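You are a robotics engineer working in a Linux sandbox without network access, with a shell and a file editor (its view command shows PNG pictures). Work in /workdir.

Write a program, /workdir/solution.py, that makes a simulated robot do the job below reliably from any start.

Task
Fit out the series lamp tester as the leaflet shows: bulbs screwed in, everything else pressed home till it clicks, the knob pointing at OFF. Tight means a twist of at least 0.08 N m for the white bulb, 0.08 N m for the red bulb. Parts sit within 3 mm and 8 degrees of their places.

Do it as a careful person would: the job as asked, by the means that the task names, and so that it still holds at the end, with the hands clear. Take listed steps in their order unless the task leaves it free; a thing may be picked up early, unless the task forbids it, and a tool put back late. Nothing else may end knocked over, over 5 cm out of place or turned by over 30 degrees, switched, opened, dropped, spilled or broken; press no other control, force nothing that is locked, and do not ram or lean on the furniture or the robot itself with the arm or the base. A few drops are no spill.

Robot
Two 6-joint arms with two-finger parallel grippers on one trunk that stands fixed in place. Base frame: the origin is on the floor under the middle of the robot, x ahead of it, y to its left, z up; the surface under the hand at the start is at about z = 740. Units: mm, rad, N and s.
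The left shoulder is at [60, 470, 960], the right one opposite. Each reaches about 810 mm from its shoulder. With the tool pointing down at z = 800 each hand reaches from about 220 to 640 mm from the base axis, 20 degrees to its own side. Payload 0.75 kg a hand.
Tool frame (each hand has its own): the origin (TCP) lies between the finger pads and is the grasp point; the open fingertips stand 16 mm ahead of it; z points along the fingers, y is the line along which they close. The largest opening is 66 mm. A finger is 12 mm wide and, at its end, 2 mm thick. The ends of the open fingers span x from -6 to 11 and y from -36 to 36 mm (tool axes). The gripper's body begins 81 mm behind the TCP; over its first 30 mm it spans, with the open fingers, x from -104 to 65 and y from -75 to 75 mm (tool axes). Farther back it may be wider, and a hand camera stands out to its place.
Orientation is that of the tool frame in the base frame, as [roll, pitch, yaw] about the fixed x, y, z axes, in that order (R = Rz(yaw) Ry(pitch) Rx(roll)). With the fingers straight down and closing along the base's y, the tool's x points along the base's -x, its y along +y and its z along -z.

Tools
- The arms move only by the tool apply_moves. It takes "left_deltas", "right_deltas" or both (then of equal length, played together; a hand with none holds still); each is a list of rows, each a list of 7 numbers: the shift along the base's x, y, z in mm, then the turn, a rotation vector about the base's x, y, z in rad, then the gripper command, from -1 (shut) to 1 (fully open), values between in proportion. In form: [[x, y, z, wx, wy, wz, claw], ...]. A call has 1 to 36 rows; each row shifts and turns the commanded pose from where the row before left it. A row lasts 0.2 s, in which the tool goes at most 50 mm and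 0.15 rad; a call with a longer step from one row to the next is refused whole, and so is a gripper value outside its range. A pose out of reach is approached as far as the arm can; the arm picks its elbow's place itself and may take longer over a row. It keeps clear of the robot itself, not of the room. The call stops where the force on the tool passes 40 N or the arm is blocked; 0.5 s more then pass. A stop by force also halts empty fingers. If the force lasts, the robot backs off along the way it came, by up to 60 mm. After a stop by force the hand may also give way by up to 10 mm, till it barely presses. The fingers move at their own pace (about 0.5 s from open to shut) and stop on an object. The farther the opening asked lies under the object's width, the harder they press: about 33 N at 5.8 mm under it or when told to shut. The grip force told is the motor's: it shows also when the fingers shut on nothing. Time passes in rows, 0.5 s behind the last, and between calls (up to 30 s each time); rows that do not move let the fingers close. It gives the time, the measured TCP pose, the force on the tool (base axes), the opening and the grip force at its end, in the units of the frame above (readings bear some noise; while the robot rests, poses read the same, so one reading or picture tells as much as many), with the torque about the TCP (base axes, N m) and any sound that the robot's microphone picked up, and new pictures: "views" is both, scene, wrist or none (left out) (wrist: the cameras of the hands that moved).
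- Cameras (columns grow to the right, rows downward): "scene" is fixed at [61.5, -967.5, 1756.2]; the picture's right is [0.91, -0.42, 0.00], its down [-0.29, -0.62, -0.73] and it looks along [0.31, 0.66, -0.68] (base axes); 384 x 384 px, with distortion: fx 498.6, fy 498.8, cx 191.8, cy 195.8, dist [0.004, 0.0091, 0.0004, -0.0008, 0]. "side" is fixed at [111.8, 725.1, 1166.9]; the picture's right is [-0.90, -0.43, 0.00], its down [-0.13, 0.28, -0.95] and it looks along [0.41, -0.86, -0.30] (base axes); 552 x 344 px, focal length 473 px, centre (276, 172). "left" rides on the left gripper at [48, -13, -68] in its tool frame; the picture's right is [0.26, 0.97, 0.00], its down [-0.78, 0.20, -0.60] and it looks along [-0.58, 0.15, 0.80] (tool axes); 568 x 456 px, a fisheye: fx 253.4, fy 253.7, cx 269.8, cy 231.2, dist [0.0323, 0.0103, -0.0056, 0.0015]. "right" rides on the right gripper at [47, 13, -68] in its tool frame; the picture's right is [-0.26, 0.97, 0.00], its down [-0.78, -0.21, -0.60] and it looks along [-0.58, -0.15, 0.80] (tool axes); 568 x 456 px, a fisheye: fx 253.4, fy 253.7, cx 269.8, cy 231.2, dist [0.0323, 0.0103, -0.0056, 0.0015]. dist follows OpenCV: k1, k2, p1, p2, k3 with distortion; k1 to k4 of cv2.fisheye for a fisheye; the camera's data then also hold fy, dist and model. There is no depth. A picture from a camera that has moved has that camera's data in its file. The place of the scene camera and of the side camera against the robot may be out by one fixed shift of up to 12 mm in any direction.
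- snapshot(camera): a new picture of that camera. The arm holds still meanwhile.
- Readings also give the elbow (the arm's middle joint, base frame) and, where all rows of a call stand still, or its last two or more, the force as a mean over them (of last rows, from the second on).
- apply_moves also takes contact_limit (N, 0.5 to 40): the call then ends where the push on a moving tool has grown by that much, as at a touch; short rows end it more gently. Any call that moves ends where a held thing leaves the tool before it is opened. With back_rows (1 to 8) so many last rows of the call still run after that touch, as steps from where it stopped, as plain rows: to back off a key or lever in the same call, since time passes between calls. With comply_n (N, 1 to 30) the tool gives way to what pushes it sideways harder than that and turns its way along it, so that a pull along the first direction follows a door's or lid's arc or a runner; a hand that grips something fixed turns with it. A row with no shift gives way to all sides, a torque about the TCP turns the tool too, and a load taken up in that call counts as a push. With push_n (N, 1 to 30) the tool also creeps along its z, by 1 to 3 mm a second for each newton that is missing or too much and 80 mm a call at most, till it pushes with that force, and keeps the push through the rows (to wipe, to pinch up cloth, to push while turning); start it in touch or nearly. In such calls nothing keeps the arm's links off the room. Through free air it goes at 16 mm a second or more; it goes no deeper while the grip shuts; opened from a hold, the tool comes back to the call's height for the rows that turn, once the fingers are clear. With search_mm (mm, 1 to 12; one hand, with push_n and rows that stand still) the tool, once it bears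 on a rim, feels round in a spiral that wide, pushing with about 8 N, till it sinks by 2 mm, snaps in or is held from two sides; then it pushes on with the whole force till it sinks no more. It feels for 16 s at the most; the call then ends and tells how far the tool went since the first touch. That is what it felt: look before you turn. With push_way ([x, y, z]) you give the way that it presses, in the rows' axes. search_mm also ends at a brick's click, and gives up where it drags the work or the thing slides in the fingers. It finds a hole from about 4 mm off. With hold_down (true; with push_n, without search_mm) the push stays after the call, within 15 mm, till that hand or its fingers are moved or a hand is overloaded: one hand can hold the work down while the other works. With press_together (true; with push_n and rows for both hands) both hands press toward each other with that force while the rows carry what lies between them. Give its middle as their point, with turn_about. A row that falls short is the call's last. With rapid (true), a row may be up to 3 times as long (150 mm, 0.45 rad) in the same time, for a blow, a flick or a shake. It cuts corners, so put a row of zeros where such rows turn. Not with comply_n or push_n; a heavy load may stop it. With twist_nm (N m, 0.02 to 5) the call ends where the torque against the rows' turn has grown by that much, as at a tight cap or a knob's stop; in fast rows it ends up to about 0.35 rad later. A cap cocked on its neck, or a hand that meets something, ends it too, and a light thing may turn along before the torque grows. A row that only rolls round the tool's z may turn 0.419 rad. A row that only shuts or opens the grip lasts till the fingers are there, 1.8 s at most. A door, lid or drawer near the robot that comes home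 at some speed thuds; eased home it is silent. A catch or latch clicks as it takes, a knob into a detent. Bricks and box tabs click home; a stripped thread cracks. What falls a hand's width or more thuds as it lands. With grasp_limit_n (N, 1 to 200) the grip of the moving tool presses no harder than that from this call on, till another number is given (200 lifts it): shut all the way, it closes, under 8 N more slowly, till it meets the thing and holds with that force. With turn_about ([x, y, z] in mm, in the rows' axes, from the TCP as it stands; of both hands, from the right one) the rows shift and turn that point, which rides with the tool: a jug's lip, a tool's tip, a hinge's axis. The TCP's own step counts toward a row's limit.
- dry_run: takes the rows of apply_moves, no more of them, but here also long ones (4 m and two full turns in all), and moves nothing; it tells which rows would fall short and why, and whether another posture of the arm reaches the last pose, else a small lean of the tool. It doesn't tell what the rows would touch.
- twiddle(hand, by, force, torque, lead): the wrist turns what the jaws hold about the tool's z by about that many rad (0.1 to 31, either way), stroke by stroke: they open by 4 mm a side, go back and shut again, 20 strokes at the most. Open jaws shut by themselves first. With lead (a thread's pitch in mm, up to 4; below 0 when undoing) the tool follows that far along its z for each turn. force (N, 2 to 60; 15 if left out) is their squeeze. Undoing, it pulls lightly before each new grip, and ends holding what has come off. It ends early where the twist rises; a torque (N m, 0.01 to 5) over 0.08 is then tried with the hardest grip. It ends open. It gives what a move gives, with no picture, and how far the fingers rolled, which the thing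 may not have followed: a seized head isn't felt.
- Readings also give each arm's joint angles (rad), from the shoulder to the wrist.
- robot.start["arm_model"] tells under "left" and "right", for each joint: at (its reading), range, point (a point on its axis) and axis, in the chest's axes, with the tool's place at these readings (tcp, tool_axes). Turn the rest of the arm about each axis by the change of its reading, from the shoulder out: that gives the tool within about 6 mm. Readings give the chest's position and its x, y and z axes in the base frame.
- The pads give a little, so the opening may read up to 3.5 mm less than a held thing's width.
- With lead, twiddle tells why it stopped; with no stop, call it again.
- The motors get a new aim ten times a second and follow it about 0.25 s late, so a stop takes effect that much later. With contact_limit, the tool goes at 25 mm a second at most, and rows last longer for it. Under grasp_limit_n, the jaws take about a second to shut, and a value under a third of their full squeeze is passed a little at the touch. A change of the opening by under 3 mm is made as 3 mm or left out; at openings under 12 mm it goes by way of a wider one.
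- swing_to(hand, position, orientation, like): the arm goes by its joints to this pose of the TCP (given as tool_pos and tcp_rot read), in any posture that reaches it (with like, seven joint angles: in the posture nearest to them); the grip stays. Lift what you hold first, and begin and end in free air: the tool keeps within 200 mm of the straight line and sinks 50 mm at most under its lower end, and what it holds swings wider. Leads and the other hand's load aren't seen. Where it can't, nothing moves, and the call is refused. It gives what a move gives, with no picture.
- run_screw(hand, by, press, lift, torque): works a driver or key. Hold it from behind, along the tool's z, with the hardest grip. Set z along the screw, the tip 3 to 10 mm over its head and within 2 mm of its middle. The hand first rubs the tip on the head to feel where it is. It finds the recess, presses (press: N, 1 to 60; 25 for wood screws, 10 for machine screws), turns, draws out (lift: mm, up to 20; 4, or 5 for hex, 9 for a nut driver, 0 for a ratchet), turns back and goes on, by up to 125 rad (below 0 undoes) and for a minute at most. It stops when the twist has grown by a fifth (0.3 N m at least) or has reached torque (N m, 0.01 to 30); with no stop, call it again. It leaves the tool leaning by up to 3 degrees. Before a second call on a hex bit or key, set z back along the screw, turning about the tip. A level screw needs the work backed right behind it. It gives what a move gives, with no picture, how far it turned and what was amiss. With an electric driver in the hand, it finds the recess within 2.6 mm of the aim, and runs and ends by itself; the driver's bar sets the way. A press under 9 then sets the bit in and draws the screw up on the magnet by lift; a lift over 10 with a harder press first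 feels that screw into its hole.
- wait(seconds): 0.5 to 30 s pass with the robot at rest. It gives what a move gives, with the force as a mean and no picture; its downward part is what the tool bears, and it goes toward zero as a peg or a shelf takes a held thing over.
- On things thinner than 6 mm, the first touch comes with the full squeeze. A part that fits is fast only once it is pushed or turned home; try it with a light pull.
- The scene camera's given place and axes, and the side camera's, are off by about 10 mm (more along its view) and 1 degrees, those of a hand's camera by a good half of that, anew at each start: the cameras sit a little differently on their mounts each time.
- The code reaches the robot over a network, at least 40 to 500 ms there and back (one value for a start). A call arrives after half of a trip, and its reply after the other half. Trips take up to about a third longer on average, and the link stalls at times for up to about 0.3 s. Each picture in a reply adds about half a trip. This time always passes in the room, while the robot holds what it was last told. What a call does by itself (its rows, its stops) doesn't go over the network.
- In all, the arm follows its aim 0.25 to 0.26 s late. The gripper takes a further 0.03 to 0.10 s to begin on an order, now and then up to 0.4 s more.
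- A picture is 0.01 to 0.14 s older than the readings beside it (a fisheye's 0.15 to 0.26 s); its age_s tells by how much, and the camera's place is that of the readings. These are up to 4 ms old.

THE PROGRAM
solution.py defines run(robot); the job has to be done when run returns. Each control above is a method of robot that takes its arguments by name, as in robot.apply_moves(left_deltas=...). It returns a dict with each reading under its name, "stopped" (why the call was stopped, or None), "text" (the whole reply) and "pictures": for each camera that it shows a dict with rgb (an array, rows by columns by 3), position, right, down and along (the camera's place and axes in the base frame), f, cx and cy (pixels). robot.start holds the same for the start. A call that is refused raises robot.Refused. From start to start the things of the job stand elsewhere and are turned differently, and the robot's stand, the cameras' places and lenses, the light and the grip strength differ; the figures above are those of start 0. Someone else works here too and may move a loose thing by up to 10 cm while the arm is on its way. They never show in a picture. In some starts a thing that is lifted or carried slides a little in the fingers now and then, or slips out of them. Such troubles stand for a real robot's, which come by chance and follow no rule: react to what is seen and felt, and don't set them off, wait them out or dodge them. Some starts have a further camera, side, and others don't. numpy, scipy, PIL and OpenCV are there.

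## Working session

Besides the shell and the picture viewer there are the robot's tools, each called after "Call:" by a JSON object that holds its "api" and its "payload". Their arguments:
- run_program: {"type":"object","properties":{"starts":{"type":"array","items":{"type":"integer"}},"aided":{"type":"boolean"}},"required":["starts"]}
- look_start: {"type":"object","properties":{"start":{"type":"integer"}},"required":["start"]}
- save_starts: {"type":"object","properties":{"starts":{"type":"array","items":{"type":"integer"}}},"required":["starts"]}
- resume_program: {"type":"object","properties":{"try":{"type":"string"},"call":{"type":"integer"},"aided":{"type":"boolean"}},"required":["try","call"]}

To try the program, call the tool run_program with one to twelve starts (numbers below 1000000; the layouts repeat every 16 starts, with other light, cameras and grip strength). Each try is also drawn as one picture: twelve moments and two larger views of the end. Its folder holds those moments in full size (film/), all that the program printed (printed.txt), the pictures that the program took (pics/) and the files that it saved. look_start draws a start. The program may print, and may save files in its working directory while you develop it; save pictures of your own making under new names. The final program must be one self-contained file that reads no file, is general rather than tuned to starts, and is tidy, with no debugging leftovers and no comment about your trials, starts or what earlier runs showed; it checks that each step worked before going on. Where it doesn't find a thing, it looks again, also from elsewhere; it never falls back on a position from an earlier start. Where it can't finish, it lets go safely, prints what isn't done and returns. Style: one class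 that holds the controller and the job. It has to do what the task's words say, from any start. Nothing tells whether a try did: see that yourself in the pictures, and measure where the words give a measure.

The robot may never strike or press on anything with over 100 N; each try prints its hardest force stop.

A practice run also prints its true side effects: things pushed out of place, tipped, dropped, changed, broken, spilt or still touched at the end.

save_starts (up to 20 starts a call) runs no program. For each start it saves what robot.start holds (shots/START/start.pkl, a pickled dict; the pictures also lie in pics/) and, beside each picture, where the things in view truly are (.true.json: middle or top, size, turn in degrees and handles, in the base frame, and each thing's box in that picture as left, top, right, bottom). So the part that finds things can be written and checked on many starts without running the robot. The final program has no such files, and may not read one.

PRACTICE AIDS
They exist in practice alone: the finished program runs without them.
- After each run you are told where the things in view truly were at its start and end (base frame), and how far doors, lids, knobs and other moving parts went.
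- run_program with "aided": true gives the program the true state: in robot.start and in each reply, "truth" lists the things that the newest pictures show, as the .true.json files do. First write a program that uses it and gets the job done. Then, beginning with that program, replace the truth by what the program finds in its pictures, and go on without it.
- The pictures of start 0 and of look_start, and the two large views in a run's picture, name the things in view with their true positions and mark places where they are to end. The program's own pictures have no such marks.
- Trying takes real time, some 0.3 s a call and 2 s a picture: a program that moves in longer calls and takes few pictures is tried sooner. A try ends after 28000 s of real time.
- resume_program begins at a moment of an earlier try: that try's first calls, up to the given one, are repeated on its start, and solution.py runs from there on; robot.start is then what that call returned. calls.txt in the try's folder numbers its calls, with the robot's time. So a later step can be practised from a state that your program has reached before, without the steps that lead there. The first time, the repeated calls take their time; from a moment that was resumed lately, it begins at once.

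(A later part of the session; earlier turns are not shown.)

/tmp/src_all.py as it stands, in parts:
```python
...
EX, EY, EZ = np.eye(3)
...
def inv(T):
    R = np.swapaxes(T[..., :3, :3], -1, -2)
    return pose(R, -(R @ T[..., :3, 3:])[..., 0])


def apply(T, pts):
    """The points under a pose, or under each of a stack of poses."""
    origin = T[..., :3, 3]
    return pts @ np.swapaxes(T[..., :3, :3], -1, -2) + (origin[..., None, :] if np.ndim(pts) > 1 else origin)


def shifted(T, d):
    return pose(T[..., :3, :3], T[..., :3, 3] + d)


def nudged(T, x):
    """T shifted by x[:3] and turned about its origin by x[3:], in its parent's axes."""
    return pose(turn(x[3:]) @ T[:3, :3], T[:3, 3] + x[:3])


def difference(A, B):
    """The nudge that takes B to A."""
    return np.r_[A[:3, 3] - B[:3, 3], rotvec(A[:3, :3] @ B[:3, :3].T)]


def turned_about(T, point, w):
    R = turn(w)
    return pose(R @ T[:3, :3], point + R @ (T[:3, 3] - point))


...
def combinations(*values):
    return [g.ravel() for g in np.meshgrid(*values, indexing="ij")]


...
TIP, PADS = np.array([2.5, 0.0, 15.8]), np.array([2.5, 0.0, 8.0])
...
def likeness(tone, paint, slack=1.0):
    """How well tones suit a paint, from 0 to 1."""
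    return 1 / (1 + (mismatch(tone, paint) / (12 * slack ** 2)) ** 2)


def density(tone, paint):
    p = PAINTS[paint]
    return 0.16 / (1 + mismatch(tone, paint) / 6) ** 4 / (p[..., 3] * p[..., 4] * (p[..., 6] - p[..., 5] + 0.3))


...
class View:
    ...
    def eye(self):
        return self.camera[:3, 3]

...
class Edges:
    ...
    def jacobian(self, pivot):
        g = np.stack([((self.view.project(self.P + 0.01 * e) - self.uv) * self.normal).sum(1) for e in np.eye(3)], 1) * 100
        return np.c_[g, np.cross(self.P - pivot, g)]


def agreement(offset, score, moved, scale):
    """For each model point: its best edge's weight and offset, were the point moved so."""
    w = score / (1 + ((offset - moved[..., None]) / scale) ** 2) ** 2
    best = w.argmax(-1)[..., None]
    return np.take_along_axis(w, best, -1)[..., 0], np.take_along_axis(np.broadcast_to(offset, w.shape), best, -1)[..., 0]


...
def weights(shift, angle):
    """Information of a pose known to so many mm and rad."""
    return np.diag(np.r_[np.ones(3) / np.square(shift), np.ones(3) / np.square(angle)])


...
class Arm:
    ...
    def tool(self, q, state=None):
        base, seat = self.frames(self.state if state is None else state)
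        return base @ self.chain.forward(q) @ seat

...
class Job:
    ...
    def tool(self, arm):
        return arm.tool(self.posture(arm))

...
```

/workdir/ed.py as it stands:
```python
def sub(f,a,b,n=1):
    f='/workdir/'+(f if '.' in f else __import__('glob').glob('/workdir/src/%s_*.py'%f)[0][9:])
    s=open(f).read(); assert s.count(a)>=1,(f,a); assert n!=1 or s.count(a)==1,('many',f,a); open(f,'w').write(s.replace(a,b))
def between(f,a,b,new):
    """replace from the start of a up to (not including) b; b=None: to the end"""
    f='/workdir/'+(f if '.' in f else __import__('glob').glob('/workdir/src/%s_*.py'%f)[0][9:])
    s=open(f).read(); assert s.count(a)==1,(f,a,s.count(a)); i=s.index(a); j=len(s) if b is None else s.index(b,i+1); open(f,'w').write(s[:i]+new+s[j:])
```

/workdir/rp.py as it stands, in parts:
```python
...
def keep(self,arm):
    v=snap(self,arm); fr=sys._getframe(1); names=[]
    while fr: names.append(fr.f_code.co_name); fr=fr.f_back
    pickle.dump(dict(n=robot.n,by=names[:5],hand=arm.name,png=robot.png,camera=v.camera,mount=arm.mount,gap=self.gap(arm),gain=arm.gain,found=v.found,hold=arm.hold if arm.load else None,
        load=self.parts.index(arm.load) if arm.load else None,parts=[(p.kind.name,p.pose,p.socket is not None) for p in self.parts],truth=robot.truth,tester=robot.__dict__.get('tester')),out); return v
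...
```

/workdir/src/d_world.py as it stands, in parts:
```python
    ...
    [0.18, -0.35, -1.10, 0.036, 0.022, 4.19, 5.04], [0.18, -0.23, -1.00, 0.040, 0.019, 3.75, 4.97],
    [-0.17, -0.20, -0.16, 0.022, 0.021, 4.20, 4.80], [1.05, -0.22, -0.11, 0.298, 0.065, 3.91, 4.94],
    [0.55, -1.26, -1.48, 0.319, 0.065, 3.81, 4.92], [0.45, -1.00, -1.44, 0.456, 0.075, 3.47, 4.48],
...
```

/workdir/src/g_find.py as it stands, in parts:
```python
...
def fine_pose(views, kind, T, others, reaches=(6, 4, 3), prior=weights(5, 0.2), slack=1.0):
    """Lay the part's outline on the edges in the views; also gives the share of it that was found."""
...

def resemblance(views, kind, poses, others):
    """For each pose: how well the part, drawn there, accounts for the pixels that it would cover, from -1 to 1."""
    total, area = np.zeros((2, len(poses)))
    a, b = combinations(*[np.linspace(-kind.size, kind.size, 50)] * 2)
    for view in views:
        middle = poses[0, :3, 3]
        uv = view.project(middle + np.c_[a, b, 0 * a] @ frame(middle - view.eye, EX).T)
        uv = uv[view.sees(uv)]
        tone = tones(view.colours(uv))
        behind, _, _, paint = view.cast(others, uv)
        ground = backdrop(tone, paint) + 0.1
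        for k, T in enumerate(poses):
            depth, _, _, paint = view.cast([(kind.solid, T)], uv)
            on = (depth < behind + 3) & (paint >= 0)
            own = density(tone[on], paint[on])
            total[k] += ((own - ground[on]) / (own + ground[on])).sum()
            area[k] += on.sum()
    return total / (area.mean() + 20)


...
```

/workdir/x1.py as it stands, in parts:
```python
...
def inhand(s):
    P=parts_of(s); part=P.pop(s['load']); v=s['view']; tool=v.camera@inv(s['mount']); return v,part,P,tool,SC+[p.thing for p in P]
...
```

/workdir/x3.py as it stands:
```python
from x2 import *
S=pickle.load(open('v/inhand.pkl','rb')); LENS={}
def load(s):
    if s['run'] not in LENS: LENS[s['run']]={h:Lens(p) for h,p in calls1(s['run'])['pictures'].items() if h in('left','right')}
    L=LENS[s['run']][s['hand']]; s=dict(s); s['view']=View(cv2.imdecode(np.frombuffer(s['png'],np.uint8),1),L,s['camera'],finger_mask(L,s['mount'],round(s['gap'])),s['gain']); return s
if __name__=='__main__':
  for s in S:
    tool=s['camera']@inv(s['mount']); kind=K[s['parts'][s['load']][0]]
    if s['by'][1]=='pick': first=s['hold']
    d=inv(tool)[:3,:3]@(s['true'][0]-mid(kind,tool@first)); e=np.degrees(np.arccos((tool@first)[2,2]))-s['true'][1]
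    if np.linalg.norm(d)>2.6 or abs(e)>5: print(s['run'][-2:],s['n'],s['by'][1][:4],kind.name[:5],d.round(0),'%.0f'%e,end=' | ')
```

```bash
cd /workdir; python3 - <<'E'
from ed import *
sub('d','[1.05, -0.22, -0.11, 0.298, 0.065, 3.91, 4.94]','[1.05, -0.22, -0.11, 0.298, 0.065, 3.70, 5.00]')
open('/workdir/src/g_find.py','a').write('''

def held_poses(view, kind, tool, hold, others, doubt):
    """How a part may lie between the jaws, with how well that shows: first near `hold`, then wherever it may have slid."""
    axes = np.kron(np.eye(2), tool[:3, :3])

    def settled(T, reaches, doubt):
        prior = axes @ weights(np.array([1, 0.5, 1]) * doubt, np.array([0.015, 0.04, 0.015]) * doubt) @ axes.T
        T, found = fine_pose([view], kind, T, others, reaches, prior, 2.0)
        return T, found * (1 + resemblance([view], kind, T[None], others, False)[0]) / 2

    x, z, tilt = combinations(*[np.arange(-10, 10.1, 1.25)] * 2, (-0.05, 0, 0.05))
    slides = np.c_[x, 0 * x, z, 0 * x, tilt, 0 * x] @ axes.T
    found = [settled(tool @ hold, (8, 4, 3), doubt)]
    for tilt in np.arange(-4, 5) * 0.15:
        T = tool @ turned_about(hold, PADS, tilt * EY)
        edges = view.edges([(kind.solid, T)] + others, 32, 6.0, 2.0)
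        votes = agreement(edges.offset, edges.score, slides @ edges.jacobian(T[:3, 3]).T, 3.5)[0].sum(1)
        found.append(settled(nudged(T, slides[(votes * (1 - 0.01 * np.hypot(x, z))).argmax()]), (5, 3), 1.5))
    return found
''')
sub('g','''def resemblance(views, kind, poses, others):''','''def resemblance(views, kind, poses, others, on_table=True):''')
sub('g','''            own = density(tone[on], paint[on])
            total[k] += ((own - ground[on]) / (own + ground[on])).sum()
''','''            own = density(tone[on], paint[on])
            total[k] += ((own - ground[on]) / (own + ground[on]) if on_table else 2 * likeness(tone[on], paint[on], 2.0) - 1).sum()
''')
E
cat > x5.py <<'E'
from x3 import *
import time
rng=np.random.default_rng(int(sys.argv[1])); out=[]; t0=time.process_time()
for s in S[int(sys.argv[1])::2]:
    if s['n'] in(86,88) and s['run'][-2:]=='32': continue
    s=load(s); v,part,P,tool,oth=inhand(s); kind=part.kind
    axes=np.kron(np.eye(2),tool[:3,:3]); prior=axes@weights(np.array([1,.7,1])*1,np.array([.02,.02,.02]))@axes.T
    ref,_=fine_pose([v],kind,s['ref'],oth,(6,3),prior,2); H=inv(tool)@ref
    for mode in (0,1,2):
        a=rng.uniform(0,6.28); d=np.array([np.cos(a),0,np.sin(a)])*(0.8,3.5,8)[mode]; t=rng.choice([-1,1])*(0.02,rng.uniform(0,0.15),rng.uniform(0,0.5))[mode]
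        h=shifted(turned_about(H,PADS,t*EY),d); F=held_poses(v,kind,tool,h,oth,1.0)
        foot=kind.foot*EZ
        out.append((s['run'][-2:],s['n'],kind.name[:5],mode,np.array([(sc,np.linalg.norm(apply(T,foot)-apply(ref,foot)),abs(difference(inv(tool)@T,H)[4]),np.linalg.norm(difference(inv(tool)@T,h)[:3]),abs(difference(inv(tool)@T,h)[4])) for T,sc in F])))
pickle.dump(out,open('/tmp/x5_%s.pkl'%sys.argv[1],'wb')); print((time.process_time()-t0)/len(out))
E
cat > x6.py <<'E'
import pickle,numpy as np
O=sum((pickle.load(open('/tmp/x5_%d.pkl'%i,'rb')) for i in (0,1)),[])
for a,b,c in ((1,0,0),(1.1,0.02,0),(1.2,0.02,0),(1.1,0.02,0.01),(1.1,0.02,0.02),(1.2,0.03,0.01),(1.3,0.05,0.01),(9,9,0)):
    bad=[[],[],[]]
    for run,n,k,mode,R in O:
        sc=R[:,0]/(1+c*(R[:,3]+25*R[:,4])); sc[0]=R[0,0]*a+b; i=sc.argmax()
        if R[i,1]>2.5 or R[i,2]>0.15: bad[mode].append('%s#%d %s %.0f/%.0f'%(run,n,k,R[i,1],57*R[i,2]))
    print(a,b,c,[len(x) for x in bad],len(O)//3,bad[0][:5])
    if (a,c)==(1.1,0.01): keep=bad
print(keep[1][:14]); print(keep[2][:14]); print('reachable',[sum(((R[:,1]<2.5)&(R[:,2]<0.15)).any() for *_,m,R in O if m==mode) for mode in range(3)])
E
(python3 x5.py 0 & python3 x5.py 1; wait); python3 x6.py
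```

```text
0.14209647498596492
0.14523211484912282
1 0 0 [48, 59, 66] 190 ['32#109 lens 3/9', '32#168 link 7/12', '32#209 link 4/9', '32#252 link 8/22', '32#397 green 3/1']
1.1 0.02 0 [15, 66, 67] 190 ['32#109 lens 3/9', '32#168 link 7/12', '32#677 white 3/3', '33#379 fuse 7/13', '33#745 red b 31/36']
1.2 0.02 0 [9, 67, 67] 190 ['32#168 link 7/12', '32#677 white 3/3', '33#379 fuse 7/13', '33#745 red b 31/36', '37#604 blue  21/29']
1.1 0.02 0.01 [11, 54, 67] 190 ['32#168 link 7/12', '32#677 white 3/3', '33#379 fuse 5/8', '33#745 red b 3/2', '37#176 knob 3/4']
1.1 0.02 0.02 [6, 55, 76] 190 ['32#677 white 3/3', '33#379 fuse 5/8', '33#745 red b 3/2', '33#598 green 3/6', '37#509 green 11/13']
1.2 0.03 0.01 [4, 61, 68] 190 ['32#677 white 3/3', '33#379 fuse 5/8', '33#745 red b 3/2', '39#131 knob 3/13']
1.3 0.05 0.01 [4, 67, 72] 190 ['32#677 white 3/3', '33#379 fuse 5/8', '33#745 red b 3/2', '39#131 knob 3/13']
9 9 0 [1, 146, 190] 190 ['32#677 white 3/3']
['32#109 lens 3/10', '32#168 link 6/7', '32#247 link 6/8', '32#252 link 8/22', '32#367 green 3/4', '32#397 green 3/1', '32#521 red b 10/11', '33#174 link 3/2', '33#258 link 3/2', '33#316 fuse 3/6', '33#379 fuse 5/6', '33#646 blue  3/1', '33#745 red b 6/6', '37#288 link 3/5']
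['32#109 lens 5/7', '32#168 link 8/14', '32#172 link 14/39', '32#209 link 3/6', '32#247 link 9/12', '32#252 link 10/14', '32#397 green 3/1', '32#465 yello 3/1', '32#521 red b 13/14', '32#525 red b 17/18', '32#677 white 21/23', '33#219 link 14/25', '33#277 link 5/6', '33#337 fuse 3/7']
reachable [np.int64(190), np.int64(175), np.int64(162)]
```

```bash
cd /workdir; ls; wc -l src/*; cat build.sh; cat ed.py; cat full.py
```

```text
__pycache__
build.sh
dev.py
ed.py
exp10.py
exp11.py
exp12.py
exp13.py
exp2.py
exp3.py
exp4.py
exp5.py
exp6.py
exp7.py
exp8.py
exp9.py
explore_lib.py
fitbench.py
fitfinger.py
fitpaints.py
fitparts.py
full.py
lg.sh
mon.py
pics
rp.py
runs
sfm.py
shots
solution.py
src
src_bak5
src_bak6
src_bak7
start0
surv.py
surv2.py
survey.py
t1.py
t10.py
t11.py
t12.py
t13.py
t14.py
t15.py
t16.py
t17.py
t18.py
t19.py
t2.py
t20.py
t21.py
t22.py
t23.py
t24.py
t25.py
t26.py
t27.py
t28.py
t29.py
t3.py
t30.py
t31.py
t32.py
t33.py
t34.py
t35.py
t4.py
t5.py
t6.py
t7.py
t8.py
t9.py
tap.py
u1.py
u2.py
u3.py
u4.py
u5.py
u6.py
u7.py
u8.py
u9.py
v
w1.py
w2.py
w3.py
x1.py
x2.py
x3.py
x4.py
x5.py
x6.py
   151 src/a_kin.py
    33 src/b_cam.py
   196 src/c_shapes.py
   128 src/d_world.py
    71 src/e_hand.py
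   241 src/f_vision.py
   276 src/g_find.py
    90 src/h_space.py
    81 src/i_arm.py
   109 src/j_plan.py
   230 src/m_job.py
   157 src/n_know.py
   198 src/o_take.py
   235 src/p_fit.py
  2196 total
#!/bin/bash
# build.sh [tail]: src + (tap + dev tail)
cd /workdir; if [ -n "$1" ]; then cat src/[a-y]_*.py tap.py $1 > solution.py; else cat src/[a-z]_*.py > solution.py; fi; python3 -m py_compile solution.py && wc -l solution.py
def sub(f,a,b,n=1):
    f='/workdir/'+(f if '.' in f else __import__('glob').glob('/workdir/src/%s_*.py'%f)[0][9:])
    s=open(f).read(); assert s.count(a)>=1,(f,a); assert n!=1 or s.count(a)==1,('many',f,a); open(f,'w').write(s.replace(a,b))
def between(f,a,b,new):
    """replace from the start of a up to (not including) b; b=None: to the end"""
    f='/workdir/'+(f if '.' in f else __import__('glob').glob('/workdir/src/%s_*.py'%f)[0][9:])
    s=open(f).read(); assert s.count(a)==1,(f,a,s.count(a)); i=s.index(a); j=len(s) if b is None else s.index(b,i+1); open(f,'w').write(s[:i]+new+s[j:])
def run(robot):
    with open('log.txt','w',buffering=1) as f:
        out,sys.stdout=sys.stdout,f
        job=Job(Tap(robot)); guarded(job); sys.stdout=out
    print(*[l[:110] for l in open('log.txt') if any(w in l for w in ('TROUBLE','Not done','Error','DONE','INCOMPL'))][-6:],sep='')
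```

```bash
cd /workdir; cat src/a_kin.py src/b_cam.py src/c_shapes.py
```

```text
from typing import NamedTuple

import cv2
import numpy as np
from scipy import ndimage
from scipy.spatial.transform import Rotation

# ---------------------------------------------------------------- geometry

EX, EY, EZ = np.eye(3)


def unit(v):
    v = np.asarray(v, float)
    return v / np.maximum(np.linalg.norm(v, axis=-1, keepdims=True), 1e-12)


def turn(w):
    """Rotation matrix of a rotation vector."""
    return cv2.Rodrigues(np.asarray(w, float))[0]


def rotvec(R):
    return Rotation.from_matrix(R[:3, :3]).as_rotvec()


def pose(R=np.eye(3), p=np.zeros(3)):
    T = np.zeros(np.broadcast_shapes(np.shape(R)[:-2], np.shape(p)[:-1]) + (4, 4))
    T[..., :3, :3], T[..., :3, 3], T[..., 3, 3] = R, p, 1
    return T


def at(*p):
    return pose(p=np.array(p, float))


def inv(T):
    R = np.swapaxes(T[..., :3, :3], -1, -2)
    return pose(R, -(R @ T[..., :3, 3:])[..., 0])


def apply(T, pts):
    """The points under a pose, or under each of a stack of poses."""
    origin = T[..., :3, 3]
    return pts @ np.swapaxes(T[..., :3, :3], -1, -2) + (origin[..., None, :] if np.ndim(pts) > 1 else origin)


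def shifted(T, d):
    return pose(T[..., :3, :3], T[..., :3, 3] + d)


def nudged(T, x):
    """T shifted by x[:3] and turned about its origin by x[3:], in its parent's axes."""
    return pose(turn(x[3:]) @ T[:3, :3], T[:3, 3] + x[:3])


def difference(A, B):
    """The nudge that takes B to A."""
    return np.r_[A[:3, 3] - B[:3, 3], rotvec(A[:3, :3] @ B[:3, :3].T)]


def turned_about(T, point, w):
    R = turn(w)
    return pose(R @ T[:3, :3], point + R @ (T[:3, 3] - point))


def frame(z, x_hint):
    """Axes with the given z, and x as near to the hint as possible."""
    z = unit(z)
    x = np.asarray(x_hint, float) - z * np.dot(x_hint, z)
    if np.linalg.norm(x) < 1e-6:
        x = np.cross(z, EY if abs(z[1]) < 0.9 else EX)
    x = unit(x)
    return np.c_[x, np.cross(z, x), z]


def angle_between(a, b):
    return float(np.arccos(np.clip(np.dot(unit(a), unit(b)), -1, 1)))


def rot(axis, a):
    """The rotation about a coordinate axis (0, 1 or 2), for an angle or an array of angles."""
    R = np.zeros(np.shape(a) + (3, 3))
    i, j = (axis + 1) % 3, (axis + 2) % 3
    R[..., axis, axis], R[..., i, i], R[..., j, j], R[..., j, i], R[..., i, j] = 1, np.cos(a), np.cos(a), np.sin(a), -np.sin(a)
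    return R


def rot_x(a):
    return rot(0, a)


def rot_y(a):
    return rot(1, a)


def rot_z(a):
    return rot(2, a)


def combinations(*values):
    return [g.ravel() for g in np.meshgrid(*values, indexing="ij")]


def around(n):
    return np.arange(n) * 2 * np.pi / n


def score_of(entry):
    return entry[-1]


class Chain:
    """Kinematics of one arm: waist, shoulder, elbow and a three-axis wrist. Takes stacks of postures and poses."""

    JOINTS = [0, 1, 3, 4, 5, 6]
    UPPER, BEND, FORE, HAND = np.hypot(300.0, 60.0), np.arctan2(60.0, 300.0), 300.0, 199.75

    def __init__(self, model, chest):
        self.shoulder = np.array(model["point"][1]) + chest
        self.sign = np.sign(model["axis"][0][2])
        self.low, self.high = np.array(model["range"])[self.JOINTS].T

    def forward(self, q):
        q, s = np.moveaxis(q, -1, 0), self.sign
        waist = rot_z(s * q[0])
        upper, fore = waist @ rot_y(q[1] + self.BEND), waist @ rot_y(q[1] + q[2])
        R = fore @ rot_z(s * q[3]) @ rot_y(q[4]) @ rot_z(s * q[5])
        return pose(R, self.shoulder + self.UPPER * upper[..., 2] + self.FORE * fore[..., 2] + self.HAND * R[..., 2])

    def inverse(self, T):
        """The posture with the elbow up and the wrist bent down; out of reach, the arm is straight."""
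        s = self.sign
        w = T[..., :3, 3] - self.HAND * T[..., :3, 2] - self.shoulder
        c = np.clip(((w * w).sum(-1) - self.UPPER ** 2 - self.FORE ** 2) / (2 * self.UPPER * self.FORE), -1, 1)
        bend, waist = np.arccos(c), np.arctan2(w[..., 1], w[..., 0])
        upper = np.arctan2(np.hypot(w[..., 0], w[..., 1]), w[..., 2]) - np.arctan2(self.FORE * np.sin(bend), self.UPPER + self.FORE * c)
        M = rot_y(-upper - bend) @ rot_z(-waist) @ T[..., :3, :3]
        return np.stack([s * waist, upper - self.BEND, bend + self.BEND, s * np.arctan2(M[..., 1, 2], M[..., 0, 2]),
                         np.arccos(np.clip(M[..., 2, 2], -1, 1)), s * np.arctan2(M[..., 2, 1], -M[..., 2, 0])], -1)

    def margin(self, q):
        """How far, in rad, a posture is from the joints' ends, from a straight elbow and from a straight wrist."""
        limits = np.minimum(q - self.low, self.high - q).min(-1) - 0.03
        return np.minimum(limits, np.minimum(q[..., 2] - self.BEND - 0.3, q[..., 4] - 0.2))

    def lag(self, q, way):
        """How far a joint's aim is ahead of it when it has last moved that way: by its sag and by its friction."""
        elbow = 0.65 * np.sin(q[1] + q[2]) + 0.25 * self.forward(q)[:3, 2] @ rot_z(self.sign * q[0]) @ EX
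        loads = np.array([0, 1.1 * np.sin(q[1] + self.BEND) + elbow, elbow, 0, 0, 0])
        return way * (np.array([0.003, 0.003, 0.002, 0.003, 0.002, 0.003]) + 0.0065 * np.abs(loads)) - 0.015 * loads


# ---------------------------------------------------------------- pictures

class Lens:
    """A fisheye's projection, in the camera's own axes."""

    def __init__(self, picture):
        self.f = np.array([picture["f"], picture.get("fy", picture["f"])])
        self.c = np.array([picture["cx"], picture["cy"]])
        self.k = np.array(picture["dist"])
        self.height, self.width = picture["rgb"].shape[:2]
        self.angles = np.linspace(0, 1.6, 400)
        self.radii = self.radius(self.angles)
        v, u = np.mgrid[:self.height, :self.width]
        self.pixels = np.stack([u, v], -1).astype(float)
        self.rim = np.hypot(u - self.c[0], v - self.c[1]) > 1.15 * self.f[0]
        self.rim[[0, -1]] = self.rim[:, [0, -1]] = True

    def radius(self, a):
        a2, k = a * a, self.k
        return a * (1 + a2 * (k[0] + a2 * (k[1] + a2 * (k[2] + a2 * k[3]))))

    def project(self, P):
        r = np.maximum(np.hypot(P[..., 0], P[..., 1]), 1e-9)
        a = np.minimum(np.arctan2(r, P[..., 2]), 1.6)
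        return P[..., :2] * (self.radius(a) / r)[..., None] * self.f + self.c

    def rays(self, uv):
        m = (np.asarray(uv, float) - self.c) / self.f
        r = np.maximum(np.hypot(m[..., 0], m[..., 1]), 1e-9)
        a = np.interp(r, self.radii, self.angles)
        return np.concatenate([m * (np.sin(a) / r)[..., None], np.cos(a)[..., None]], -1)


# ---------------------------------------------------------------- shapes

def spaced(length, step):
    n = max(1, int(length / step + 0.5))
    return (np.arange(n) + 0.5) / n


class Box:
    """An upright block; `bevel` rounds its edges, and `slots` are the mouths, as flat blocks, of holes through it."""

    def __init__(self, x, y, z0, z1, size_x, size_y, paint, bevel=0.0, slots=()):
        self.centre = np.array([x, y, (z0 + z1) / 2])
        self.half = np.array([size_x, size_y, z1 - z0]) / 2
        self.paint, self.bevel, self.slots, self.reach = paint, bevel, slots, np.linalg.norm(self.half)

    def hit(self, eye, rays):
        d = np.where(np.abs(rays) < 1e-9, 1e-9, rays)
        mid, span = (self.centre - eye) / d, self.half / np.abs(d)
        near, far = (mid - span).max(1), (mid + span).min(1)
        ok = (near <= far) & (near > 0)
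        if self.bevel:
            p = eye + rays * np.where(ok, (near + far) / 2, 0)[:, None]
            ok &= self.distance(p) < 0.1
        return np.where(ok, near, np.inf), np.full(len(rays), self.paint)

    def outline(self, eye, step):
        points, ways = [], []
        core = self.half - self.bevel
        e = eye - self.centre
        for a in range(3):
            if core[a] < 0.3:
                continue
            b, c = (a + 1) % 3, (a + 2) % 3
            for sb, sc in ((1, 1), (1, -1), (-1, 1), (-1, -1)):
                if (sb * e[b] > self.half[b]) == (sc * e[c] > self.half[c]):
                    continue
                t = spaced(2 * core[a], step)
                p = np.zeros((len(t), 3))
                p[:, a], p[:, b], p[:, c] = (2 * t - 1) * core[a], sb * core[b], sc * core[c]
                out = unit(np.cross(np.eye(3)[a], p[0] - e))
                out *= np.sign(out[b] * sb + out[c] * sc)
                points.append(self.centre + p + self.bevel * out)
                ways.append(np.tile(np.eye(3)[a], (len(t), 1)))
        return points, ways

    def distance(self, P):
        d = np.abs(P - self.centre) - (self.half - self.bevel)
        distance = np.linalg.norm(np.maximum(d, 0), axis=-1) + np.minimum(d.max(-1), 0) - self.bevel
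        for slot in self.slots:
            distance = np.maximum(distance, (slot.half - np.abs(P - slot.centre))[..., :2].min(-1))
        return distance

    def skin(self, step):
        p = np.stack(combinations(*[np.linspace(-h, h, int(2 * h / step) + 2) for h in self.half]), -1)
        p = p[(np.abs(p) > self.half - 1e-6).any(1)]
        core = np.clip(p, self.bevel - self.half, self.half - self.bevel)
        return self.centre + core + self.bevel * unit(p - core)


class Round:
    """An upright cylinder or cone; `bore` is (radius, depth, wall's paint, floor's paint)."""

    def __init__(self, x, y, z0, z1, radius, paint, top_radius=None, bore=None):
        self.centre = np.array([x, y, (z0 + z1) / 2])
        self.half, self.paint, self.bore = (z1 - z0) / 2, paint, bore
        self.radii = (radius, radius if top_radius is None else top_radius)
        self.mean, self.slope = np.mean(self.radii), (self.radii[1] - radius) / (z1 - z0)
        self.reach = np.hypot(max(self.radii), self.half)

    def hit(self, eye, rays):
        e, (dx, dy, dz) = eye - self.centre, rays.T
        dz = np.where(np.abs(dz) < 1e-9, 1e-9, dz)
        r = self.mean + self.slope * e[2]
        a = dx * dx + dy * dy - (self.slope * dz) ** 2
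        a = np.where(np.abs(a) < 1e-12, 1e-12, a)
        b = e[0] * dx + e[1] * dy - r * self.slope * dz
        disc = b * b - a * (e[0] ** 2 + e[1] ** 2 - r * r)
        side = (-b - np.sqrt(np.maximum(disc, 0))) / a
        t = np.where((disc > 0) & (side > 0) & (np.abs(e[2] + side * dz) <= self.half), side, np.inf)
        up = int(e[2] > 0)
        cap = ((2 * up - 1) * self.half - e[2]) / dz
        off = np.hypot(e[0] + cap * dx, e[1] + cap * dy)
        on_cap = (off <= self.radii[up]) & (cap > 0) & (abs(e[2]) > self.half)
        t = np.where(on_cap, cap, t)
        paint = np.full(len(rays), self.paint)
        if self.bore and up:
            radius, depth, wall, floor = self.bore
            down = (self.half - depth - e[2]) / dz
            on_floor = np.hypot(e[0] + down * dx, e[1] + down * dy) < radius
            paint = np.where(on_cap & (off < radius), np.where(on_floor, floor, wall), paint)
        return t, paint

    def outline(self, eye, step):
        e = eye - self.centre
        rings = [(self.radii[1], self.half)] + ([(self.radii[0], -self.half)] if self.half > 0.3 else [])
        if self.bore:
            rings += [(self.bore[0], self.half), (self.bore[0], self.half - self.bore[1])]
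        points, ways = [], []
        for r, z in rings:
            a = 2 * np.pi * spaced(2 * np.pi * r, step)
            points.append(self.centre + np.c_[r * np.cos(a), r * np.sin(a), np.full(len(a), z)])
            ways.append(np.c_[-np.sin(a), np.cos(a), 0 * a])
        c = (self.mean + self.slope * e[2]) / max(np.hypot(e[0], e[1]), 1e-6)
        if abs(c) < 1 and self.half > 0.9:
            z = (2 * spaced(2 * self.half, step) - 1) * self.half
            for a in np.arctan2(e[1], e[0]) + np.array([-1, 1]) * np.arccos(c):
                out = np.array([np.cos(a), np.sin(a), 0])
                points.append(self.centre + np.outer(self.mean + self.slope * z, out) + np.outer(z, EZ))
                ways.append(np.tile(unit(EZ + self.slope * out), (len(z), 1)))
        return points, ways

    def distance(self, P):
        p = P - self.centre
        z = np.clip(p[..., 2], -self.half, self.half)
        dr, dz = np.hypot(p[..., 0], p[..., 1]) - self.mean - self.slope * z, np.abs(p[..., 2]) - self.half
        distance = np.hypot(np.maximum(dr, 0), np.maximum(dz, 0)) + np.minimum(np.maximum(dr, dz), 0)
        if self.bore:
            return np.maximum(distance, np.minimum(self.bore[0] - np.hypot(p[..., 0], p[..., 1]), p[..., 2] - self.half + self.bore[1]))
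        return distance

    def skin(self, step):
        rings = [(self.mean + self.slope * z, z) for z in np.linspace(-self.half, self.half, int(2 * self.half / step) + 2)]
        for r, z in zip(self.radii, (-self.half, self.half)):
            rings += [(inner, z) for inner in np.arange(r - step, 0, -step)]
        return self.centre + np.concatenate([circle(r, z, step) for r, z in rings])


class Ball:
    def __init__(self, z, radius, paint):
        self.centre, self.reach, self.paint = np.array([0, 0, z], float), radius, paint

    def hit(self, eye, rays):
        e = self.centre - eye
        b = rays @ e
        disc = b * b - e @ e + self.reach ** 2
        return np.where((disc > 0) & (b > 0), b - np.sqrt(np.abs(disc)), np.inf), np.full(len(rays), self.paint)

    def outline(self, eye, step):
        e = eye - self.centre
        c = min(self.reach / np.linalg.norm(e), 0.99)
        ring, R = circle(self.reach * np.sqrt(1 - c * c), self.reach * c, step), frame(e, EX)
        return [self.centre + ring @ R.T], [unit(np.cross(EZ, ring)) @ R.T]

    def distance(self, P):
        return np.linalg.norm(P - self.centre, axis=-1) - self.reach

    def skin(self, step):
        a = np.pi * spaced(np.pi * self.reach, step)
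        return self.centre + np.concatenate([circle(self.reach * np.sin(b), self.reach * np.cos(b), step) for b in a])


def circle(radius, z, step):
    a = 2 * np.pi * spaced(2 * np.pi * radius, min(step, radius))
    return np.c_[radius * np.cos(a), radius * np.sin(a), np.full(len(a), z)]


class Solid:
    """A rigid thing made of boxes, cylinders and balls."""

    def __init__(self, pieces):
        self.pieces = pieces
        self.centres = np.array([p.centre for p in pieces])
        self.reaches = np.array([p.reach for p in pieces])

    def cast(self, eye, rays):
        """For each ray: the distance to the thing, the piece that it meets and the paint there."""
        e = self.centres - eye
        along = e @ rays.T
        d2, r2 = (e * e).sum(1)[:, None], self.reaches[:, None] ** 2
        close = (d2 - along ** 2 < r2) & ((along > 0) | (d2 < r2))
        depth, piece, paint = np.full(len(rays), np.inf), np.full(len(rays), -1), np.full(len(rays), -1)
        for k in np.flatnonzero(close.any(1)):
            i = np.flatnonzero(close[k])
            t, p = self.pieces[k].hit(eye, rays[i])
            first = t < depth[i]
            i = i[first]
            depth[i], piece[i], paint[i] = t[first], k, p[first]
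        return depth, piece, paint

    def outline(self, eye, spacing):
        """Points that may lie on an edge in a picture from `eye`, their tangents and their pieces."""
        points, ways, owners = [], [], []
        for k, piece in enumerate(self.pieces):
            p, w = piece.outline(eye, spacing * max(np.linalg.norm(piece.centre - eye), 0.6 * piece.reach))
            points += p
            ways += w
            owners += [np.full(len(q), k) for q in p]
        return np.concatenate(points), np.concatenate(ways), np.concatenate(owners)

    def distance(self, P):
        return np.min([p.distance(P) for p in self.pieces], 0)

    def skin(self, step):
        return np.concatenate([p.skin(step) for p in self.pieces])
```

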